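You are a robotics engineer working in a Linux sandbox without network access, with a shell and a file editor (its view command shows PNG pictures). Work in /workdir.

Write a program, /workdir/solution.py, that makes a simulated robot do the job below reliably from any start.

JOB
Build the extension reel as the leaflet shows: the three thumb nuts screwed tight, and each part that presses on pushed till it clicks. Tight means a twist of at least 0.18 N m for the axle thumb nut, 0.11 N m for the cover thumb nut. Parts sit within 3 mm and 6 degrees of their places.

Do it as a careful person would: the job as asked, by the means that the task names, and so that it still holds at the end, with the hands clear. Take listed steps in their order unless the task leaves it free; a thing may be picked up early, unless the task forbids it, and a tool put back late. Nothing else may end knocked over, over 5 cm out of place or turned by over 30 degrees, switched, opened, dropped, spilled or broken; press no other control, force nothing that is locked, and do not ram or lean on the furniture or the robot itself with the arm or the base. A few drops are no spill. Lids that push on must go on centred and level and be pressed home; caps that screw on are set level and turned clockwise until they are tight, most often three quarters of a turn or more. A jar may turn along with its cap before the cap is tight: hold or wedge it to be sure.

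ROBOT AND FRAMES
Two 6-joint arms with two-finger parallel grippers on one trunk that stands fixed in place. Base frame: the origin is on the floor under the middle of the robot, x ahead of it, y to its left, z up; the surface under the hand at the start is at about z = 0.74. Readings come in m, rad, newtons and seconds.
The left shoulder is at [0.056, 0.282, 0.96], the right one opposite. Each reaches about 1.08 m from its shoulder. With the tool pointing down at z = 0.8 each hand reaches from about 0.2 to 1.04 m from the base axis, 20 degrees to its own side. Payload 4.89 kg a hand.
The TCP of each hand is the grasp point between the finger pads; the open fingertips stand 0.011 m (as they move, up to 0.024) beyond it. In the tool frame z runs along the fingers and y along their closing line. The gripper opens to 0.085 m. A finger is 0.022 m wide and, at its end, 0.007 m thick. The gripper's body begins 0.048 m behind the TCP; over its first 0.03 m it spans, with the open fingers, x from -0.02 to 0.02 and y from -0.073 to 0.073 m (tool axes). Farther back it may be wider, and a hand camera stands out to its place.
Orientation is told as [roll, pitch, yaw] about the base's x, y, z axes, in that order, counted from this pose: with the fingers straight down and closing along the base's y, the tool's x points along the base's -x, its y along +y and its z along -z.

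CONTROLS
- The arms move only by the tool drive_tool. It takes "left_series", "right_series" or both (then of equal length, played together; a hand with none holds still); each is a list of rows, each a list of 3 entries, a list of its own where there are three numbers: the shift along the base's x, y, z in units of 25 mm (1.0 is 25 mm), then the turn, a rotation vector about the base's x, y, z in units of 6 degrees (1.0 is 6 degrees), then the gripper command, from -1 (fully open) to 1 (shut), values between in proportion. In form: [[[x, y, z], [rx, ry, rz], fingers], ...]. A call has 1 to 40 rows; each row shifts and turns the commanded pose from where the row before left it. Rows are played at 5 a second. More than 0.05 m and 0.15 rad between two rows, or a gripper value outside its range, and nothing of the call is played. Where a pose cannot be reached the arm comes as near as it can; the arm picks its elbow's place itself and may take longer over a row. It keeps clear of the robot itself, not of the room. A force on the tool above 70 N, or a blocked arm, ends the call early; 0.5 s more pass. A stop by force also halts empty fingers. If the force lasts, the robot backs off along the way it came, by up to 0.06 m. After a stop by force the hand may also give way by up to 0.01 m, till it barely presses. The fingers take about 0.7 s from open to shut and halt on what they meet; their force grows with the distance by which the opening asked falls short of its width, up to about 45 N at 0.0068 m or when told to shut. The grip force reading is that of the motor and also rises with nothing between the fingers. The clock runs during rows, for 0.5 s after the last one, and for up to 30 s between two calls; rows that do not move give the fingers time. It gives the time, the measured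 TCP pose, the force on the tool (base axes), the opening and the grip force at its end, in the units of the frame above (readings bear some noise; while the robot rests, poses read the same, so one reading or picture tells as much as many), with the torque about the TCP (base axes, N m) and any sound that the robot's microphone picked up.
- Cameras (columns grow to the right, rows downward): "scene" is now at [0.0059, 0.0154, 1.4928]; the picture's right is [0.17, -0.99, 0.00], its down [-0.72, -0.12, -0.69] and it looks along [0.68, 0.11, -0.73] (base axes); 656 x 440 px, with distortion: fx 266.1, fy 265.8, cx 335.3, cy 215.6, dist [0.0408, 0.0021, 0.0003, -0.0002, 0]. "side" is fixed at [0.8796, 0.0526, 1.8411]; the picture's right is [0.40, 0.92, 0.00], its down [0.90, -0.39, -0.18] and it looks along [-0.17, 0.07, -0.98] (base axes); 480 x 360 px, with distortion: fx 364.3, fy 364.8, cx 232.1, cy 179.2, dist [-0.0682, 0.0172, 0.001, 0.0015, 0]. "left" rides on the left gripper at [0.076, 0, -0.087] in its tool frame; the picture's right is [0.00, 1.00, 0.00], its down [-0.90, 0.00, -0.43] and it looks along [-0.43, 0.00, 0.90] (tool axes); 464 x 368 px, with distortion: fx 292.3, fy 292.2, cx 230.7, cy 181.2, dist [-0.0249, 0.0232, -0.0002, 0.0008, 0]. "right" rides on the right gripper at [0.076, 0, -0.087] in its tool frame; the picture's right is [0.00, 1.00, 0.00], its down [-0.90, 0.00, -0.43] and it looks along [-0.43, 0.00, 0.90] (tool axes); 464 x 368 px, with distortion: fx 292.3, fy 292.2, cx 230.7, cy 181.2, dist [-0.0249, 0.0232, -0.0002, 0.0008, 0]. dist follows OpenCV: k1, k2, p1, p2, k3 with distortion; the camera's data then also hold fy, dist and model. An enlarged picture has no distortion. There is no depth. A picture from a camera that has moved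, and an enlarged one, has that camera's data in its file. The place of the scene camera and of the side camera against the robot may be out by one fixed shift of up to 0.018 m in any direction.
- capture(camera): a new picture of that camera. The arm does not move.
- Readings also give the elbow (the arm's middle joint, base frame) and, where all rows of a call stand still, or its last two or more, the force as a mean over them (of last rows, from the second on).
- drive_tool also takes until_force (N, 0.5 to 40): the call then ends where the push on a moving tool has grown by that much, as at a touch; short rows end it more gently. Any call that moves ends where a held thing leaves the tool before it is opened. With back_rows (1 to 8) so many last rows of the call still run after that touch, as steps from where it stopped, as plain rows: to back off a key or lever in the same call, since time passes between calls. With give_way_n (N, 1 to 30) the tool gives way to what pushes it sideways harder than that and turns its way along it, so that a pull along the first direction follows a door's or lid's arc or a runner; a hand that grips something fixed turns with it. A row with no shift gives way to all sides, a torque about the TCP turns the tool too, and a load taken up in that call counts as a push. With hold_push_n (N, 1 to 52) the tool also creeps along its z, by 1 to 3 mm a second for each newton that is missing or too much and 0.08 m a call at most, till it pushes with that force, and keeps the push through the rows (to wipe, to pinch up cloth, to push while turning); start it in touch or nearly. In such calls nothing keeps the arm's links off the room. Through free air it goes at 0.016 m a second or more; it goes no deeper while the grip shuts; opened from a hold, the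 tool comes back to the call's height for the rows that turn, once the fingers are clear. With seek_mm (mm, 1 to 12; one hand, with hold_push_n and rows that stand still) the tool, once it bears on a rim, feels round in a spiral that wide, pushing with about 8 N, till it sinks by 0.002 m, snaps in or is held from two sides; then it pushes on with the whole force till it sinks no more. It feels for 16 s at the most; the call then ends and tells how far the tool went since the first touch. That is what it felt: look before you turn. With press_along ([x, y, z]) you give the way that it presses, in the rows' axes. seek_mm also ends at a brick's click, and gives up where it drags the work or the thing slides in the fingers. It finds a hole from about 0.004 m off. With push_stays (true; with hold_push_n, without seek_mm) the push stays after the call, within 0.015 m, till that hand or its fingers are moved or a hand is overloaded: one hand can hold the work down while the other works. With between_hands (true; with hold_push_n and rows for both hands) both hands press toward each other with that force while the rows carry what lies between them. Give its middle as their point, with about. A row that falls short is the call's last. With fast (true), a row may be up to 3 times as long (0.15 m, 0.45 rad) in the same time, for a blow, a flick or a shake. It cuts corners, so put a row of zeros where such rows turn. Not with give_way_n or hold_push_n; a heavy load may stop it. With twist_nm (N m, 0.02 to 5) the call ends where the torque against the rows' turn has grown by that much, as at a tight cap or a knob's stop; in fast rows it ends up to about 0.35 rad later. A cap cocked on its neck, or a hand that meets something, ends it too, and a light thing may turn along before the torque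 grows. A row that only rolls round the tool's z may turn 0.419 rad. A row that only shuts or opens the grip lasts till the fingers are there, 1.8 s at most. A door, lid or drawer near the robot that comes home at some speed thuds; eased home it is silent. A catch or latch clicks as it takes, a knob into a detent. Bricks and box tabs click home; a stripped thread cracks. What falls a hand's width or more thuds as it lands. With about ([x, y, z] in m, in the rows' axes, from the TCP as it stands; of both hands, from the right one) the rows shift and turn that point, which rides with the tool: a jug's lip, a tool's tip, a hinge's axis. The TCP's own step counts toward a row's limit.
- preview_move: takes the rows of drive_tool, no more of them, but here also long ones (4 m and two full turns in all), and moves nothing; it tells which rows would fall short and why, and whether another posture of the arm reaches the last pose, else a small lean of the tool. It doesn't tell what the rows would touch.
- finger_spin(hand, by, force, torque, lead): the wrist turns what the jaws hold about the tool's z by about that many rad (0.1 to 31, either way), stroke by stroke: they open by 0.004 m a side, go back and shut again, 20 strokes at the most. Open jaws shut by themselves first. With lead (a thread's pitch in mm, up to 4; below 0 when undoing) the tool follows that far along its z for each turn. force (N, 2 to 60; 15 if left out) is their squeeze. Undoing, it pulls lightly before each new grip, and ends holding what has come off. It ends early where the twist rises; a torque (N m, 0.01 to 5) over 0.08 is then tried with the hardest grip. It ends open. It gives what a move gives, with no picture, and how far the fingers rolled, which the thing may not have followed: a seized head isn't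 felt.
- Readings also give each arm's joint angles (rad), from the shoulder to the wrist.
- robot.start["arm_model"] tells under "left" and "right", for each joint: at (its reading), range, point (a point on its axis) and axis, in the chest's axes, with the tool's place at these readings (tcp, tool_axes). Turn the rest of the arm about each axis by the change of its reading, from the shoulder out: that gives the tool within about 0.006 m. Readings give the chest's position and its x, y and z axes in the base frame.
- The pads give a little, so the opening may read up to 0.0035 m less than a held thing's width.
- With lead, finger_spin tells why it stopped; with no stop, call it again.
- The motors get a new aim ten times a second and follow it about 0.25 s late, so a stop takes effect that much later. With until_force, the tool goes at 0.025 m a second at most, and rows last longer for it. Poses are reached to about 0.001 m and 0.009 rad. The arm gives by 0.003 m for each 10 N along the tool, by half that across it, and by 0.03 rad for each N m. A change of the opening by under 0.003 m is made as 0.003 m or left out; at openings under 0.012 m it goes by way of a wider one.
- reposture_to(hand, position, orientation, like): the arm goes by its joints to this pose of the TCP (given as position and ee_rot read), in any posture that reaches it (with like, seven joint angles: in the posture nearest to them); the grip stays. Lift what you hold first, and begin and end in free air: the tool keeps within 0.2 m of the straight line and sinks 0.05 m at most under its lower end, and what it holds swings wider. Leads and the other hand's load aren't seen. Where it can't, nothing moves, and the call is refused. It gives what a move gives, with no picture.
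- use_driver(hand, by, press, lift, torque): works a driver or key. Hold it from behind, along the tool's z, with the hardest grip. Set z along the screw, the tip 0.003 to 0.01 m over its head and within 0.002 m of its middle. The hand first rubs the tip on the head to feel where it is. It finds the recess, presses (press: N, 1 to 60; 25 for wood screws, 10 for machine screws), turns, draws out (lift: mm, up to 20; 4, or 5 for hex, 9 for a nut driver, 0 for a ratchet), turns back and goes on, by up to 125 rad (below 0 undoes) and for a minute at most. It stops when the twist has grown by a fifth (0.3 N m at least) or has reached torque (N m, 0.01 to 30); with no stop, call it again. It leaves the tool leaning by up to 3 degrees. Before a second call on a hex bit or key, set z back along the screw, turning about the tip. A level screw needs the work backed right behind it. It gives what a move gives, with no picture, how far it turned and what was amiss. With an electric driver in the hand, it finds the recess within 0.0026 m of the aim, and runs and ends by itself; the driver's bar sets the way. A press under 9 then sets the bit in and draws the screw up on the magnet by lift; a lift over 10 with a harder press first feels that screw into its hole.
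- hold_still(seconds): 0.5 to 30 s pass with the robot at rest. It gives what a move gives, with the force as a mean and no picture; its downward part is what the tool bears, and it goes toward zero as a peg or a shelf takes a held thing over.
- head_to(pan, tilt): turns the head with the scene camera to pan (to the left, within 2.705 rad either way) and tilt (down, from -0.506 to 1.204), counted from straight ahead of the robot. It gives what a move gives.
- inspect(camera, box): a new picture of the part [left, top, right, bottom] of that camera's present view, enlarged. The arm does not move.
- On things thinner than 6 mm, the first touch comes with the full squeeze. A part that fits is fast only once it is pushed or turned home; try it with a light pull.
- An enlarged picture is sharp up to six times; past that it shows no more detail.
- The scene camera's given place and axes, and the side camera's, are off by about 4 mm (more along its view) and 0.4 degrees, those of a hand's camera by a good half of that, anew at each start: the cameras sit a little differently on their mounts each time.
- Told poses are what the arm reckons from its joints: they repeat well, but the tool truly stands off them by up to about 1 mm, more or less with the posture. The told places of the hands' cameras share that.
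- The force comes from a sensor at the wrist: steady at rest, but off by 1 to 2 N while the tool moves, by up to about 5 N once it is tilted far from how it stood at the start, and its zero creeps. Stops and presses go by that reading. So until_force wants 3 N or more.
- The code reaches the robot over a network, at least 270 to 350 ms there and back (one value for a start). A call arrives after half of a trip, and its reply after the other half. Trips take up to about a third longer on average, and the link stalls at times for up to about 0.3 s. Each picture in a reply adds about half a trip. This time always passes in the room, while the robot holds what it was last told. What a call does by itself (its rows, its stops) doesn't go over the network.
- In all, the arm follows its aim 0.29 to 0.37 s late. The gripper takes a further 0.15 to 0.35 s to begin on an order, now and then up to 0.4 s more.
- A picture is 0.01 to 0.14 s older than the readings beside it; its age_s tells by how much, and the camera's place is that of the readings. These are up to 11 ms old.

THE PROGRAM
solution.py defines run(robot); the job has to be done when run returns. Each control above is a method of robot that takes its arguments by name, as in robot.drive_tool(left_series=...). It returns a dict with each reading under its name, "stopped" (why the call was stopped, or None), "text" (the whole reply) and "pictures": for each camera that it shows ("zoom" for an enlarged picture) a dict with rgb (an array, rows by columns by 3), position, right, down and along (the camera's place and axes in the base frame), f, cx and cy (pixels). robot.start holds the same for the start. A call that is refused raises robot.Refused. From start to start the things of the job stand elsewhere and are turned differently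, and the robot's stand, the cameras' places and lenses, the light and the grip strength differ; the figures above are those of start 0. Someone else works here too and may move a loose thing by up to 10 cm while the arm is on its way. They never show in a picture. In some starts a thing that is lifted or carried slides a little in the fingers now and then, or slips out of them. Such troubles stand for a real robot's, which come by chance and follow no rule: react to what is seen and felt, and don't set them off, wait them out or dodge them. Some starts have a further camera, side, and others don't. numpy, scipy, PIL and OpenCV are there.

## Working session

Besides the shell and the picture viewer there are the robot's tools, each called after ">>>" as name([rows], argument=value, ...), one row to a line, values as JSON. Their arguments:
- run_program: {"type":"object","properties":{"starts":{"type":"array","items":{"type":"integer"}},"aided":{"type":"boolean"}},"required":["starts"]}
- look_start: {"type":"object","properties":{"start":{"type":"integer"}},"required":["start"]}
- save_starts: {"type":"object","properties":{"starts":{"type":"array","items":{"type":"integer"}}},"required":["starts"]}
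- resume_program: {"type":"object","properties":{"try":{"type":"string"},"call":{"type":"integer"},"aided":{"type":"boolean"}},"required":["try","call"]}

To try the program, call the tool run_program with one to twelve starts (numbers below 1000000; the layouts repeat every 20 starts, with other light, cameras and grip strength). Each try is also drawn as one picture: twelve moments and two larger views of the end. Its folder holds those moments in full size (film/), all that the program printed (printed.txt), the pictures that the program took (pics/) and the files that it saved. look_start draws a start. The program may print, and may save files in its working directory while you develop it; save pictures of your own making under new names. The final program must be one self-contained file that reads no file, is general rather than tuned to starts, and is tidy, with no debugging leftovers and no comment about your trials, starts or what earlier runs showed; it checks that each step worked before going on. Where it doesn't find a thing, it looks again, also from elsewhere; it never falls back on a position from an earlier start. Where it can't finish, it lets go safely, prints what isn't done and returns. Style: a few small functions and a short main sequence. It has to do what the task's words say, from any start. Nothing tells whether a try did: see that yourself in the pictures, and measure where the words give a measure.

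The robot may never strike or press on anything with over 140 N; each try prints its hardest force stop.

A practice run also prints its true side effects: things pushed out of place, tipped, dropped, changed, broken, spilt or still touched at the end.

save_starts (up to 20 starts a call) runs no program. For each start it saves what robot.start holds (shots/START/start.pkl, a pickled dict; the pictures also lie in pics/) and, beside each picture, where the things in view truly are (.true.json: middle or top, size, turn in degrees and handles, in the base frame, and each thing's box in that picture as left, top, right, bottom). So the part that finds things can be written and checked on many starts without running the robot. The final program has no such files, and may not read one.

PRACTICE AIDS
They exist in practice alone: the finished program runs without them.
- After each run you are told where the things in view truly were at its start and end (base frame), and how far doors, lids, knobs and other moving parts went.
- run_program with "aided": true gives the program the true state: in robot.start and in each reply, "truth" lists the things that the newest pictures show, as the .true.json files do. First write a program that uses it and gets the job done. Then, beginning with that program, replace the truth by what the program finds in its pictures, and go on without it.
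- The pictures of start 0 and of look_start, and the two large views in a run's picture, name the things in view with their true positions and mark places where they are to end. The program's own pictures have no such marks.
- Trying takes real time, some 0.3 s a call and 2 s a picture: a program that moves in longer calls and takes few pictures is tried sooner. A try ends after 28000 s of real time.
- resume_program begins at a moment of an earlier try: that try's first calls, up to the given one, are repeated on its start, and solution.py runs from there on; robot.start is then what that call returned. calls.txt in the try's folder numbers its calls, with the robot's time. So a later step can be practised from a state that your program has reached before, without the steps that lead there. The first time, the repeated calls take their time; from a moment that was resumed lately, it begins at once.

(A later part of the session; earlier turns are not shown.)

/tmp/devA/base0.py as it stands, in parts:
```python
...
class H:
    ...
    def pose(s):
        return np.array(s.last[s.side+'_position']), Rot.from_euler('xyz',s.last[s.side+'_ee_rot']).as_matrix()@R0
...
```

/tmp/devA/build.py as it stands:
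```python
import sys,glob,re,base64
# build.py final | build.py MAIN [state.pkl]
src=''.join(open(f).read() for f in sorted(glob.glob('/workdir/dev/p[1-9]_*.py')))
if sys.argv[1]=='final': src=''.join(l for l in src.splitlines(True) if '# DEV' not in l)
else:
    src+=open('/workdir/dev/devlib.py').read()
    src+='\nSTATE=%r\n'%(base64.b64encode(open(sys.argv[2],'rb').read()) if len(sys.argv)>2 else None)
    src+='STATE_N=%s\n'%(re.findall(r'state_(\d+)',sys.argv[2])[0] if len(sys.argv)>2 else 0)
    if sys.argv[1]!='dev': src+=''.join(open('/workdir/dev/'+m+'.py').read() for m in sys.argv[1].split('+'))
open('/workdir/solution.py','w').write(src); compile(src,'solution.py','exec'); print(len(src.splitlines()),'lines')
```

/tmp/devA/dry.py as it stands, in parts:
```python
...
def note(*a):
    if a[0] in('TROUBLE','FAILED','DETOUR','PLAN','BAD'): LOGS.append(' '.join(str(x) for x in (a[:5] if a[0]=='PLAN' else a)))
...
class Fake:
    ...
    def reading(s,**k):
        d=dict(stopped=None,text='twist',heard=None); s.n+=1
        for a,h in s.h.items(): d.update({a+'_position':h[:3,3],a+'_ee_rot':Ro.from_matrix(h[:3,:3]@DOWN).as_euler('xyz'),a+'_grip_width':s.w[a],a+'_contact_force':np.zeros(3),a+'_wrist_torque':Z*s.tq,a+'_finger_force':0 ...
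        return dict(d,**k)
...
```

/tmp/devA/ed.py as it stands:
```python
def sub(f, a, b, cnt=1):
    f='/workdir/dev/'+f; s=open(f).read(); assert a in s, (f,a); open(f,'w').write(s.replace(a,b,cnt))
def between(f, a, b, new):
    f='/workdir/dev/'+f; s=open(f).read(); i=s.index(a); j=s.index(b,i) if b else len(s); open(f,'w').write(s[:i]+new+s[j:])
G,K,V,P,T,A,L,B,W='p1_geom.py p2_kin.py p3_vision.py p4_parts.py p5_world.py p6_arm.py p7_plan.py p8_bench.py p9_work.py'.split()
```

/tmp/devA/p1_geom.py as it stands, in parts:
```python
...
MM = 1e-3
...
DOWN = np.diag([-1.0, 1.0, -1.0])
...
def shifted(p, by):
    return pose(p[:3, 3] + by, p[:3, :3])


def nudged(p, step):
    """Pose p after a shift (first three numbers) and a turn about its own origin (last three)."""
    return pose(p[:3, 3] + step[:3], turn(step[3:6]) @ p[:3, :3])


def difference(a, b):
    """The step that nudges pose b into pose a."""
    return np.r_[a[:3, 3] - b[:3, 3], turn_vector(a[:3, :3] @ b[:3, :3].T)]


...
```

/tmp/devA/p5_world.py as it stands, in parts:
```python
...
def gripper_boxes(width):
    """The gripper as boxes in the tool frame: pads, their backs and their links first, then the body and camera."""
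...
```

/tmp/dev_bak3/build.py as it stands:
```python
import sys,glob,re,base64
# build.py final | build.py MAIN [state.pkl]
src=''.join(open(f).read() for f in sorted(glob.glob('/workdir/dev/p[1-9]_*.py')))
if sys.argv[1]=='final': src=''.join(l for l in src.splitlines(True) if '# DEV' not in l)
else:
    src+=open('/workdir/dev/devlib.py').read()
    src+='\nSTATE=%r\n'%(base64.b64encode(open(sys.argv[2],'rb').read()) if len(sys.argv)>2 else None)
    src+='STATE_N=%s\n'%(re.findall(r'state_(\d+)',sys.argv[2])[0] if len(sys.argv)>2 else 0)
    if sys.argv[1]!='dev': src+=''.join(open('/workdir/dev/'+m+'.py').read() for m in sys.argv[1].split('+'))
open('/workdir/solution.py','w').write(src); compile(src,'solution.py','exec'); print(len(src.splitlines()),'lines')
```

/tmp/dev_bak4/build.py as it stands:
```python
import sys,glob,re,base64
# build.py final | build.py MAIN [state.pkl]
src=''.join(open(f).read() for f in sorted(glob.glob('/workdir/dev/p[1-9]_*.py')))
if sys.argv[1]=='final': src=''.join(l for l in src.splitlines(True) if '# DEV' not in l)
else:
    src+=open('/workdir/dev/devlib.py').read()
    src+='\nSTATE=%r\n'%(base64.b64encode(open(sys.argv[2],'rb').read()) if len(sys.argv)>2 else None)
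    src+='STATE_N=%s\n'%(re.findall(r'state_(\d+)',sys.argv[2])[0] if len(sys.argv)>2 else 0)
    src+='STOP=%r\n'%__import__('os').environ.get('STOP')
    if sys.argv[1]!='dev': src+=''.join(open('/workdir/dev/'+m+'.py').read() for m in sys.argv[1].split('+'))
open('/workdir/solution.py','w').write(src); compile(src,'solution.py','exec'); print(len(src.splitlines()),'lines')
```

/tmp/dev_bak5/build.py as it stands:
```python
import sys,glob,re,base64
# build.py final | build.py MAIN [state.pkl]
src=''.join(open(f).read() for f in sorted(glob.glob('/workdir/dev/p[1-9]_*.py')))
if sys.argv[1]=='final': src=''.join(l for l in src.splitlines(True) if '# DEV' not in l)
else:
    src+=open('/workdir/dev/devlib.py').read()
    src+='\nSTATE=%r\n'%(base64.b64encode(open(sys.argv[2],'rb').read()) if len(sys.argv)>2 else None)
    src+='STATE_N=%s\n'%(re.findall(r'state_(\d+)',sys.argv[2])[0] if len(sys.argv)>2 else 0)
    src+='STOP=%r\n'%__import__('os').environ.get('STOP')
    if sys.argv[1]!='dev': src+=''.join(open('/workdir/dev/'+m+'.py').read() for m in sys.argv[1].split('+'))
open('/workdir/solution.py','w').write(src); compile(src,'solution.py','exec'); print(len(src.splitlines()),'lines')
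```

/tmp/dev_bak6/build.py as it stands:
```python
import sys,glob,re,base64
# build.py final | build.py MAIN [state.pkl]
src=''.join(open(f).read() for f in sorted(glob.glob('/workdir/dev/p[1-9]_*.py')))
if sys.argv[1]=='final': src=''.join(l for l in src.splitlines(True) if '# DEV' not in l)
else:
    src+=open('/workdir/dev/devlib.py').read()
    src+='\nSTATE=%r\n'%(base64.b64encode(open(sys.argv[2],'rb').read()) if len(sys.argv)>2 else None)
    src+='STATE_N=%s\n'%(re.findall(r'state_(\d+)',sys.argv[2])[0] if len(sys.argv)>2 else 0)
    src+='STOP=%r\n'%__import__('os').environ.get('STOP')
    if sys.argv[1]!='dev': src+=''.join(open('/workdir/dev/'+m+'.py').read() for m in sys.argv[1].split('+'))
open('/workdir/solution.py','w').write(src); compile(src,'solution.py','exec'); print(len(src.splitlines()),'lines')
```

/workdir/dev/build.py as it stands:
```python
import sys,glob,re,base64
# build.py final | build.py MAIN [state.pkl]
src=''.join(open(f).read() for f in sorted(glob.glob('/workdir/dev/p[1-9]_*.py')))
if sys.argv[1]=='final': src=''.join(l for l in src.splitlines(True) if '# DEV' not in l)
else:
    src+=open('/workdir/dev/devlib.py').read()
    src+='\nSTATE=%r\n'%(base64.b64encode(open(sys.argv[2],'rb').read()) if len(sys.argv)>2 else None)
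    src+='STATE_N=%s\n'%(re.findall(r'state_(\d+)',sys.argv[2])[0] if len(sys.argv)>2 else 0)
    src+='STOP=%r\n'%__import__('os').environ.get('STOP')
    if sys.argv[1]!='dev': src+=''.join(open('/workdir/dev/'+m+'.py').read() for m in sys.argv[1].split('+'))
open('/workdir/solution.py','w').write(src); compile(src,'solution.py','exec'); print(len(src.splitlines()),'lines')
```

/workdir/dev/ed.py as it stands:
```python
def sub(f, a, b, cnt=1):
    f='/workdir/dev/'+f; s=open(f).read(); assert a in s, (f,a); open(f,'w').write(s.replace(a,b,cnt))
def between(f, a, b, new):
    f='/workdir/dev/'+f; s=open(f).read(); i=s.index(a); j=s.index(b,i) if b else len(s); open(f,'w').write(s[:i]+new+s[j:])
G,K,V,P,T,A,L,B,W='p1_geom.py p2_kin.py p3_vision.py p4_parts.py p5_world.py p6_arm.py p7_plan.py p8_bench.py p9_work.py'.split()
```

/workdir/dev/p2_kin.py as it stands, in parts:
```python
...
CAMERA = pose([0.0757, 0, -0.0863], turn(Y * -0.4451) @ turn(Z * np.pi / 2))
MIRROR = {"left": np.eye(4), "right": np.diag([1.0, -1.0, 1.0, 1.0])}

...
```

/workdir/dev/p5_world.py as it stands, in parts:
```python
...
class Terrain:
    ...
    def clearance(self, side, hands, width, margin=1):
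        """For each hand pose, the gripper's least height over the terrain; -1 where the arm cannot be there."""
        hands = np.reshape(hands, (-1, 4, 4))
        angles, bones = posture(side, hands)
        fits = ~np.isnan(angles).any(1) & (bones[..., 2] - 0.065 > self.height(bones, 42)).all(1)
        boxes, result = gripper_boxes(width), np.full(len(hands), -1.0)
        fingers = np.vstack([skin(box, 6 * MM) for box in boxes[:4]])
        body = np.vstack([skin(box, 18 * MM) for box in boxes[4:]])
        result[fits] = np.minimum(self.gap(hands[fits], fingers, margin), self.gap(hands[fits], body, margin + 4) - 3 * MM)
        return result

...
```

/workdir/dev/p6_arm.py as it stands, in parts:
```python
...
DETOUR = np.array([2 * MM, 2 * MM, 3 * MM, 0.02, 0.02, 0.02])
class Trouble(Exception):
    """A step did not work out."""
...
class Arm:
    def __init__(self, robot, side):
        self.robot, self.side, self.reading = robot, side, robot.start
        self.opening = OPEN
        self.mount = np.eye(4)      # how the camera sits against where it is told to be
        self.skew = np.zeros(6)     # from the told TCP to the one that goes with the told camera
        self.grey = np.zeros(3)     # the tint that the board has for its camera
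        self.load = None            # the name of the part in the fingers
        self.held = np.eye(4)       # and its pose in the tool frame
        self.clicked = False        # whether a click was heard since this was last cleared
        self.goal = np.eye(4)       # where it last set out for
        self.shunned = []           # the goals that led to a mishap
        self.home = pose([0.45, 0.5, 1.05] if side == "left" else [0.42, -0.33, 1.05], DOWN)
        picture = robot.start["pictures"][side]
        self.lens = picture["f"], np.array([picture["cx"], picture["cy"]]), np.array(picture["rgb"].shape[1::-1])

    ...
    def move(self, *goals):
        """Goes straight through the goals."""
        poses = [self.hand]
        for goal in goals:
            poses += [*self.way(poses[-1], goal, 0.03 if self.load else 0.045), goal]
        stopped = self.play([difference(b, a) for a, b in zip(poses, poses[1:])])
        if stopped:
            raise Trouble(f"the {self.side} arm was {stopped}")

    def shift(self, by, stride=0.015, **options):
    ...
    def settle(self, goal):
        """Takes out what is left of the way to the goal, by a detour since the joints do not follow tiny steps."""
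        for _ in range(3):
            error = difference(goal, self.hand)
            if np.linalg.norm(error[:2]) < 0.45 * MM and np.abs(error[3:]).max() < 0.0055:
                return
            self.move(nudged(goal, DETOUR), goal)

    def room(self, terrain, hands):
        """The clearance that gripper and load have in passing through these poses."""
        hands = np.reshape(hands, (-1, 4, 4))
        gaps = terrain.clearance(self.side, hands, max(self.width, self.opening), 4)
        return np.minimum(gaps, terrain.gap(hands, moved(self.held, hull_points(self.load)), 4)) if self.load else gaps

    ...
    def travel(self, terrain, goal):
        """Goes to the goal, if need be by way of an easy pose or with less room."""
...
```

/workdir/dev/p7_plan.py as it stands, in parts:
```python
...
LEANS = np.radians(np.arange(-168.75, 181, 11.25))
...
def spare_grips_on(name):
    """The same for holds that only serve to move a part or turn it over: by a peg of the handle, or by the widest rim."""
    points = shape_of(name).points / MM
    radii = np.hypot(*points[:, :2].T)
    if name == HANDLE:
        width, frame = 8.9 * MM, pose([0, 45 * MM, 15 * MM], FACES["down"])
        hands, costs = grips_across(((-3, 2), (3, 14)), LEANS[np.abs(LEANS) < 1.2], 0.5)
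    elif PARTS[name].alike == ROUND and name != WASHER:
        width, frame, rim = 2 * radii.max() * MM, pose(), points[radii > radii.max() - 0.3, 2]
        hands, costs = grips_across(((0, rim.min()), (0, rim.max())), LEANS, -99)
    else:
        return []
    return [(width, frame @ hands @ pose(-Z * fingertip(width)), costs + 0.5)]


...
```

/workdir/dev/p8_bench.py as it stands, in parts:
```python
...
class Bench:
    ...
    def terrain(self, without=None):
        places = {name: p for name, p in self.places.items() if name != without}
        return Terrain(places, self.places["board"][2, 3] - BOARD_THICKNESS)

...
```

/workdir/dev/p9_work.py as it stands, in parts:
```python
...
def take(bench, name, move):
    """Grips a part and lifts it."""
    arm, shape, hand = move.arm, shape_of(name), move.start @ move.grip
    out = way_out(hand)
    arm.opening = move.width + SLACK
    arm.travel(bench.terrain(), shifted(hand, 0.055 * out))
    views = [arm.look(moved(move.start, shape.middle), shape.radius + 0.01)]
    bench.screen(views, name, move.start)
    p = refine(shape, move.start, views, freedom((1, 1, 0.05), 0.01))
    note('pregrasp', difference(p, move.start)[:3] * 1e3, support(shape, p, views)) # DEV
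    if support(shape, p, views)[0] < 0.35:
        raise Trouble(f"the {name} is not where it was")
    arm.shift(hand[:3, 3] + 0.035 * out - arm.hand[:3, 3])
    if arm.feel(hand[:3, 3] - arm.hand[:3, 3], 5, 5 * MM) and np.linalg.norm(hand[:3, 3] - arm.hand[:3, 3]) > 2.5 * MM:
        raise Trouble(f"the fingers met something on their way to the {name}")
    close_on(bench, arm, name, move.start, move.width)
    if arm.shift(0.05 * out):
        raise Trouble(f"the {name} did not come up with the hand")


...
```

View /workdir/a.png

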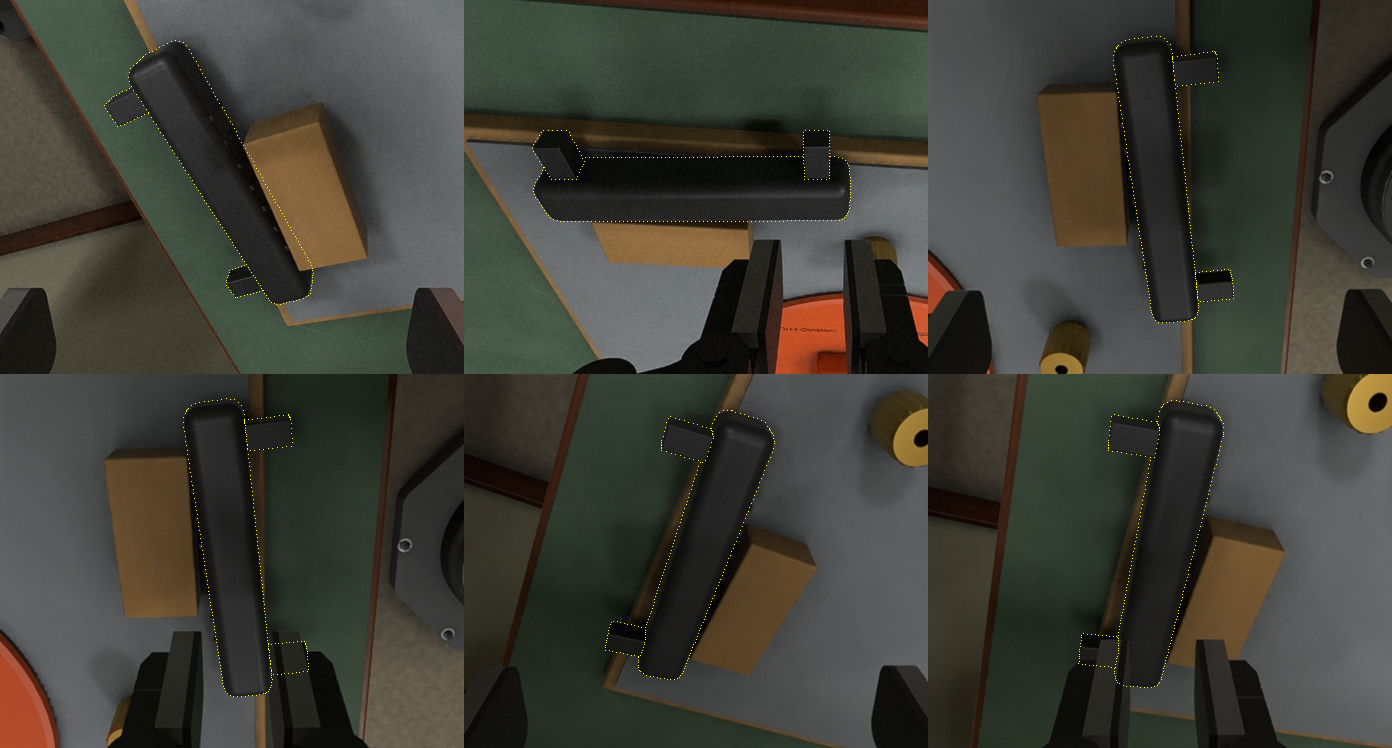

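```bash
cd /workdir/dev; python3 - <<'E'
from ed import *
sub(K,'''MIRROR = {"left"''','''HOME = {"left": pose([0.45, 0.5, 1.05], DOWN), "right": pose([0.42, -0.33, 1.05], DOWN)}
MIRROR = {"left"''')
sub(A,'''        self.home = pose([0.45, 0.5, 1.05] if side == "left" else [0.42, -0.33, 1.05], DOWN)
''','''        self.home = HOME[side]
''')
sub(T,'''        boxes, result = gripper_boxes(width), np.full(len(hands), -1.0)
''','''        fits &= (np.linalg.norm(bones[..., :2] - HOME["left" if side == "right" else "right"][:2, 3], axis=2) > 0.17).all(1)
        boxes, result = gripper_boxes(width), np.full(len(hands), -1.0)
''')
sub(A,'''            self.move(nudged(goal, DETOUR), goal)
''','''            self.move(nudged(goal, DETOUR), goal)
        self.confirm(goal)

    def confirm(self, goal):
        if np.linalg.norm(difference(goal, self.hand) * [1, 1, 1, 0.1, 0.1, 0.1]) > 7 * MM:
            raise Trouble(f"the {self.side} arm fell short of its goal")
''')
sub(W,'''    arm.travel(bench.terrain(), shifted(hand, 0.055 * out))
''','''    arm.travel(bench.terrain(), shifted(hand, 0.055 * out))
    arm.confirm(arm.goal)
''')
sub(L,'LEANS[np.abs(LEANS) < 1.2], 0.5)','LEANS[np.abs(LEANS) < 1.2], 2.5)')
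sub(A,'''        if stopped:
            raise Trouble(f"the {self.side} arm was {stopped}")
''','''        if np.linalg.norm(difference(goals[-1], self.hand) * [1, 1, 1, 0.1, 0.1, 0.1]) > 4 * MM: note('SHORT', self.side, goals[-1][:3, 3], difference(goals[-1], self.hand) * 1e3, self.reading['text'][-300:]) # DEV
        if stopped:
            raise Trouble(f"the {self.side} arm was {stopped}")
''')
E
cat dry.py | head -120; cat mc.py
```

```text
"""kinematic dry run: dry.py MODE first last   (MODE: real | rand | slip)"""
import sys,os; sys.path.insert(0,'/workdir/dev')
exec(open('/workdir/dev/off.py').read())
import traceback
from multiprocessing import Pool
from scipy.spatial.transform import Rotation as Ro
T0=time.time(); STATE=None; Rec=lambda r:r; LOGS=[]; _print=print
def note(*a):
    if a[0] in('TROUBLE','FAILED','DETOUR','PLAN','BAD'): LOGS.append(' '.join(str(x) for x in (a[:5] if a[0]=='PLAN' else a)))
def print(*a): pass
Wp=pickle.load(open('/workdir/dev/places.pkl','rb')); Rf={**pickle.load(open('/workdir/dev/fits0.pkl','rb')),**pickle.load(open('/workdir/dev/fits1.pkl','rb'))}
def layout(k):
    r=[r for r in RUNS if int(r[-2:])%20==k%20]
    if not r: return rough(k)
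    r=r[0]; pl=dict(Wp[r]); pl['shell']=shifted(pl['shell'],-.6*MM*Z); pl['board']=shifted(pl['board'],-.6*MM*Z)
    for (rr,tag),p in Rf.items():
        if rr==r: pl[tag[0] if tag[0] in PARTS else tag[0]+(' 2' if tag[0]+' 1' in pl else ' 1')]=p
    if pl['axle washer'][2,2]<0: pl['axle washer']=pl['axle washer']@pose([0,0,.0018],turn(X*np.pi))
    return pl
def rough(k):
    T=[]; rng=np.random.default_rng(k)
    for f in glob.glob('/workdir/shots/%d/pics/*.true.json'%(k%20)): T+=[t for t in json.load(open(f))['things'] if not any(np.allclose(t['centre'],o['centre'],atol=.003) for o in T)]
    c=[t for t in T if 'board' in t['name']][0]['centre']; b=pose([c[0]-.005,c[1],.752]); pl=dict(board=b,shell=b,leaflet=b@pose([.195,rng.uniform(-.03,.06),-.012]))
    for n in PARTS:
        t=[t for t in T if t['name']==n.rstrip(' 12')][n.endswith('2')]; sh=shape_of(n)
        R=turn(Z*np.radians(t.get('yaw',0)+rng.choice([-90,90])))@turn(Y*np.radians(t['tilt'])); p=pose(t['centre']-R@(sh.points.min(0)+sh.points.max(0))/2,R)
        pts=moved(p,sh.points); pl[n]=shifted(p,(Terrain({'board':b},.74).height(pts)-pts[:,2]).max()*Z)
    return pl
_bring=bring
def bring(bench,name): bench.robot.now=name; bench.robot.t=None; _bring(bench,name)
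def terr(skip=()): return Terrain({k:v for k,v in TRUE.items() if k not in skip},TRUE['board'][2,3]-.012)
def drop(name,xy,rng,spread):
    t=terr([name]); sh=shape_of(name)
    for k in range(300):
        face=FACES['up'] if PARTS[name].tint==ORANGE or 'washer' in name else FACES[rng.choice(['up','down','broad','broad','narrow'] if name!=HANDLE else ['broad','broad','down'])]
        if 'axle thumb' in name and rng.random()<.7: face=FACES[rng.choice(['up','down'])]
        p=resting_on(name,np.r_[xy+rng.normal(size=2)*spread*(1+k/100),0],turn(Z*rng.uniform(0,7))@face)
        pts=moved(p,hull_points(name)); h=t.height(pts,0); low=pts[:,2]<.003
        if p[0,3]<TRUE['board'][0,3]-.18 or p[0,3]>TRUE['board'][0,3]+.2 or h.max()>.83: continue
        z=(h-pts[:,2]).max()
        if z-h[low].min()<.003 or (PARTS[name].tint==ORANGE and k>30): return shifted(p,z*Z)
    return shifted(p,z*Z)
def nearest(shape,p,lim=.03):
    for k in ('board','leaflet'):
        if shape is SHAPES[k]: return TRUE[k]
    c=[k for k in PARTS if shape_of(k) is shape]
    if not c: return TRUE['shell']
    k=min(c,key=lambda k:np.linalg.norm(moved(TRUE[k],shape.middle)-moved(p,shape.middle)))
    if np.linalg.norm(moved(TRUE[k],shape.middle)-moved(p,shape.middle))>lim: return None
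    return min(turned_alike(k,TRUE[k]),key=lambda q:np.linalg.norm(difference(q,p)[3:]))
def refine(shape,p,*a,**k): q=nearest(shape,p); return p if q is None else q
def guess(shape,rot,middle,*a): r=rot[len(rot)//2]; return refine(shape,pose(middle-r@shape.middle,r))
def support(shape,p,v): return (.2,0) if nearest(shape,p,.003) is None else (.8,300)
has_colour=lambda *a:True
pin_down=lambda n,p,v:p
def recognise(n,v,spot,*a): p=pose(spot-shape_of(n).middle); q=nearest(shape_of(n),p,.06); return p if q is None else q
class Chart:
    def __init__(s,*a): pass
    def spots(s,name,places,hint=None):
        sh=shape_of(name)
        for k in PARTS:
            m=moved(TRUE[k],sh.middle)
            if shape_of(k) is sh and not any(shape_of(o) is sh and np.linalg.norm(moved(q,sh.middle)-m)<.01 for o,q in places.items()): yield m
_close=close_on
def close_on(bench,arm,name,p,width): bench.robot.want=name,p,width; _close(bench,arm,name,p,width)
def rawroll(a,h):
    JOINT_LOW[:]-=9; JOINT_HIGH[:]+=9; r=posture(a,h)[0][0,5]; JOINT_LOW[:]=LO0; JOINT_HIGH[:]=HI0; return r
LO0,HI0=JOINT_LOW.copy(),JOINT_HIGH.copy()
_al=align_drum
def align_drum(bench):
    r=bench.robot
    if r.rng.random()<.5 and not getattr(r,'spun',0):
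        spin(r.rng.uniform(-3,3)*r.rng.random()); r.t=None
    ok=_al(bench); r.spun=not ok
    if not ok: spin(yaw_of(inverse(bench.places[bench.rotor()])@TRUE['shell'])); r.t=None
    return ok
def spin(a):
    ch=TRUE['shell']@pose(rotation=turn(Z*a))@inverse(TRUE['shell'])
    for n in PARTS:
        if turns_freely(n) and np.linalg.norm((TRUE[n]-TRUE['shell'])[:2,3])<.075 and TRUE[n][2,3]<.83 and tilt_of(TRUE[n])<2 and (n=='reel drum' or TRUE[n][2,3]>.79): TRUE[n]=ch@TRUE[n]
class Fake:
    class Refused(Exception): pass
    def __init__(s,seed,slip):
        s.rng=np.random.default_rng(seed); s.slip=slip; s.h={'left':pose([.55,.27,1.06],DOWN),'right':pose([.57,-.18,1.04],DOWN)}
        s.w={k:.085 for k in s.h}; s.load={}; s.tq=0; s.t=None; s.n=0; s.rows=0; s.due=None; s.want=s.now=None
        s.start=dict(s.reading(),pictures={k:dict(f=292,cx=230,cy=181,rgb=np.zeros((368,464,3))) for k in('left','right','scene')})
    def reading(s,**k):
        d=dict(stopped=None,text='twist',heard=None); s.n+=1
        for a,h in s.h.items(): d.update({a+'_position':h[:3,3],a+'_ee_rot':Ro.from_matrix(h[:3,:3]@DOWN).as_euler('xyz'),a+'_grip_width':s.w[a],a+'_contact_force':np.zeros(3),a+'_wrist_torque':Z*s.tq,a+'_finger_force':0,a+'_joint angles':[rawroll(a,h)]})
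        return dict(d,**k)
    def head_to(s,**k): return s.reading()
    def finger_spin(s,hand,**k):
        n=min((k for k in PARTS if 'nut' in k),key=lambda k:np.linalg.norm(TRUE[k][:3,3]-s.h[hand][:3,3])); TRUE[n]=s.seat(n); s.t=None; return s.reading()
    def inspect(s,camera,box):
        c=s.h.get(camera,s.h['left'])@CAMERA
        return s.reading(pictures=dict(zoom=dict(rgb=np.full((36,46,3),128),position=c[:3,3],right=c[:3,0],down=c[:3,1],along=c[:3,2],f=20,cx=23,cy=18)))
    def seat(s,n):
        c=[TRUE[PARTS[k].base]@pose(np.array(PARTS[k].seat)*MM) for k in PARTS if shape_of(k) is shape_of(n)]
        return min(c,key=lambda q:np.linalg.norm(q[:3,3]-TRUE[n][:3,3]))
    def drive_tool(s,until_force=None,hold_push_n=None,seek_mm=None,press_along=None,**series):
        (key,rows),=series.items(); a=key[:-7]
        for sh,ro,g in rows:
            s.rows+=1; sh=np.array(sh)*.025; ro=np.radians(ro)*6
            if np.linalg.norm(sh)>.05 or np.linalg.norm(ro)>(.419 if not sh.any() else .15): note('BAD','row',sh,ro); raise s.Refused('row')
            old=s.h[a]; h=s.h[a]=nudged(old,np.r_[sh,ro]); w=(1-g)/2*.085
            lo=JOINT_LOW.copy(); JOINT_LOW[:]-=.22; JOINT_HIGH[:]+=.15; bad=np.isnan(posture(a,h)[0]).any(); JOINT_LOW[:]=lo; JOINT_HIGH[:]-=.15
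            if bad: note('BAD','unreachable',a,h[:3,3]); s.h[a]=old; return s.reading()
            if a in s.load and w>s.w[a]+1e-4: del s.load[a]; s.t=None
            if a not in s.load:
                if s.want:
                    nm,p,wd=s.want; s.want=None
                    for n in PARTS:
                        if shape_of(n) is shape_of(nm) and np.linalg.norm(moved(TRUE[n],shape_of(n).middle)-moved(p,shape_of(n).middle))<.004:
                            s.load[a]=n,inverse(h)@TRUE[n]; w=wd; s.t=None; s.due=s.rows+s.rng.integers(4,22) if s.rng.random()<s.slip else None
                s.w[a]=w
            if a in s.load: n,held=s.load[a]; TRUE[n]=h@held
            if s.t is None: s.t=terr([l[0] for l in s.load.values()]+[n for n in PARTS if s.now and shape_of(n) is shape_of(s.now) and not np.linalg.norm(difference(TRUE[n],s.seat(n))[:3])<.002])
            if hold_push_n:
                if ro.any(): s.tq+=.03; continue
                if a in s.load and 'nut' not in n: TRUE[n]=shifted(TRUE[n],(s.seat(n)-TRUE[n])[2,3]*Z); s.h[a]=TRUE[n]@inverse(held)
"""drop Monte Carlo on the planner alone: mc.py first last [part]"""
import sys; sys.path.insert(0,'/workdir/dev')
src=open('/workdir/dev/dry.py').read(); exec(src[:src.index("if __name__")])
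class R0: start=pickle.load(open('/workdir/shots/2/start.pkl','rb'))
def setup(k,only=None):
    global TRUE
    rng=np.random.default_rng(k); TRUE=layout(k%20); names=list(PARTS); name=only or names[(k//20)%13]
    b=Bench(R0); b.places=TRUE; TRUE['shell']=nudged(TRUE['shell'],np.r_[rng.normal(size=2)*.006,0,0,0,rng.normal()*.1])
    for n in names[:names.index(name)]: TRUE[n]=b.seat(n); b.fitted.append(n)
    t=rng.uniform(0,1.05); xy=TRUE[name][:2,3]*(1-t)+b.seat(name)[:2,3]*t
    TRUE[name]=drop(name,xy,rng,.03)
    return b,name
def case(k):
    b,name=setup(k,ONLY); first=b.places[name]; kinds=[]
    for i in range(9):
        try: m,kind=plan(b,name,b.arms)
        except Trouble: kinds.append('X'); break
        kinds.append(kind)
        if kind in('seat','hand over'): break
        if kind=='push':
            try: arm,hand,way=best_push(b,name,b.arms)
            except Trouble: kinds.append('X'); break
            b.places[name]=shifted(b.places[name],way+np.random.default_rng(k+i).normal(size=3)*.0005*[1,1,0]); continue
        if kind=='lay':
            R=m.target[:3,:3]; z=R[:,2]; R=turn_onto(z,unit(z*[1,1,0]))@R; m.target=resting_on(name,moved(m.target,shape_of(name).middle)*[1,1,0]+Z*b.places['board'][2,3],R)
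        b.places[name]=m.target
    rel=inverse(b.places['shell'])@first; mid=moved(rel,shape_of(name).middle)*1e3
    return k,name,kinds,mid.round().tolist(),round(np.hypot(*mid[:2])),round(tilt_of(first))
if __name__=='__main__':
    ONLY=sys.argv[3] if len(sys.argv)>3 else None
    res=Pool(2).map(case,eval(sys.argv[1]) if sys.argv[2]=='-' else range(int(sys.argv[1]),int(sys.argv[2])),2)
    import collections
    for n in PARTS:
        rs=[r for r in res if r[1]==n]; bad=[r for r in rs if r[2][-1] not in('seat','hand over')]
        if rs: _print(n,len(bad),'/',len(rs),dict(collections.Counter('-'.join(x[:2] for x in r[2]) for r in rs)))
        for r in bad[:40]: _print('     ',r[0],'-'.join(x[:2] for x in r[2]),r[3:])
```

```bash
cd /workdir/dev; tail -32 dry.py; export OMP_NUM_THREADS=1; time python3 dry.py real 0 20 2>&1 | cut -c1-260
```

```text
                if ro.any(): s.tq+=.03; continue
                if a in s.load and 'nut' not in n: TRUE[n]=shifted(TRUE[n],(s.seat(n)-TRUE[n])[2,3]*Z); s.h[a]=TRUE[n]@inverse(held)
                s.tq=0; return s.reading(heard='snap')
            JOINT_LOW[:]-=.3; JOINT_HIGH[:]+=.2; room=gap=s.t.clearance(a,h,s.w[a],0)[0]; JOINT_LOW[:]=lo; JOINT_HIGH[:]-=.2
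            if a in s.load:
                if s.due and s.rows>=s.due and np.linalg.norm(sh)>.005 and len(s.load)==1:
                    del s.load[a]; s.w[a]=w; TRUE[n]=drop(n,TRUE[n][:2,3],s.rng,.03); s.t=None; note('BAD','slip',n,(inverse(TRUE['shell'])@TRUE[n])[:3,3].round(3).tolist(),round(tilt_of(TRUE[n]))); return s.reading(stopped='left the tool')
                d=difference(TRUE[n],s.seat(n)); part=PARTS[n]
                if np.linalg.norm(d[:2])<.003 and tilt_of(TRUE[n])<5: gap=d[2]-{'lay':0,'press':1.1,'screw':part.entry-6}[part.finish]*MM*(sh[2]<0)
                else: gap=min(room+.001,s.t.gap(h[None],moved(held,hull_points(n)),0)[0])
            if gap<0 and until_force and sh[2]<0:
                s.h[a]=shifted(h,min(-gap,-sh[2])*Z)
                if a in s.load: TRUE[n]=s.h[a]@held
                return s.reading(stopped='force')
            if min(gap,room)<-.003 and sh[2]<=.002 and sh.any(): note('BAD','hit',a,s.load.get(a,[0])[0],round(gap,3),round(room,3),h[:3,3].round(3).tolist()); break
        return s.reading()
def one(k):
    global TRUE
    TRUE=layout(k); del LOGS[:]; rng=np.random.default_rng(k); t0=time.time()
    if MODE=='rand':
        for n in PARTS:
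            if PARTS[n].tint!=ORANGE: TRUE[n]=drop(n,TRUE[n][:2,3],rng,.05)
    first=dict(TRUE); r=Fake(k,.3*(MODE=='slip'))
    try: run(r)
    except Exception: LOGS.append('CRASH '+traceback.format_exc()[-600:])
    pickle.dump((first,TRUE,LOGS),open('/tmp/dry_%d.pkl'%k,'wb'))
    odd=[l for i,l in enumerate(LOGS) if not l.startswith('PLAN') and l not in LOGS[:i] and 'left the tool' not in l and 'come up' not in l]
    if MODE=='slip' and not any(l.startswith(('FAILED','CRASH')) for l in odd): odd=[l for l in odd if 'BAD slip' not in l]
    return '%d: %d calls %d plans %.0fs '%(k,r.n,sum(l.startswith('PLAN') for l in LOGS),time.time()-t0)+' | '.join(odd[-6:])[:600]
if __name__=='__main__':
    MODE=sys.argv[1]; ks=range(int(sys.argv[2]),int(sys.argv[3])) if len(sys.argv)>3 else eval(sys.argv[2])
    for l in Pool(2).imap(one,ks): _print(l,flush=True)
0: 794 calls 19 plans 42s TROUBLE the fingers met something on their way to the drum cover
1: 691 calls 18 plans 37s 
2: 678 calls 16 plans 34s 
3: 672 calls 16 plans 36s 
4: 732 calls 20 plans 45s 
5: 661 calls 17 plans 37s 
6: 712 calls 19 plans 47s 
7: 659 calls 16 plans 36s 
8: 761 calls 21 plans 48s 
9: 697 calls 19 plans 44s 
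10: 793 calls 23 plans 55s 
11: 644 calls 16 plans 38s 
12: 657 calls 16 plans 36s 
13: 675 calls 17 plans 40s 
14: 677 calls 18 plans 45s 
15: 717 calls 20 plans 44s 
16: 661 calls 17 plans 41s 
17: 743 calls 20 plans 47s 
18: 691 calls 17 plans 40s 
19: 688 calls 18 plans 42s 
real	7m8.417s
user	13m15.013s
sys	0m6.047s
```

```bash
cd /workdir/dev; python3 build.py dev
```

```text
1945 lines
```

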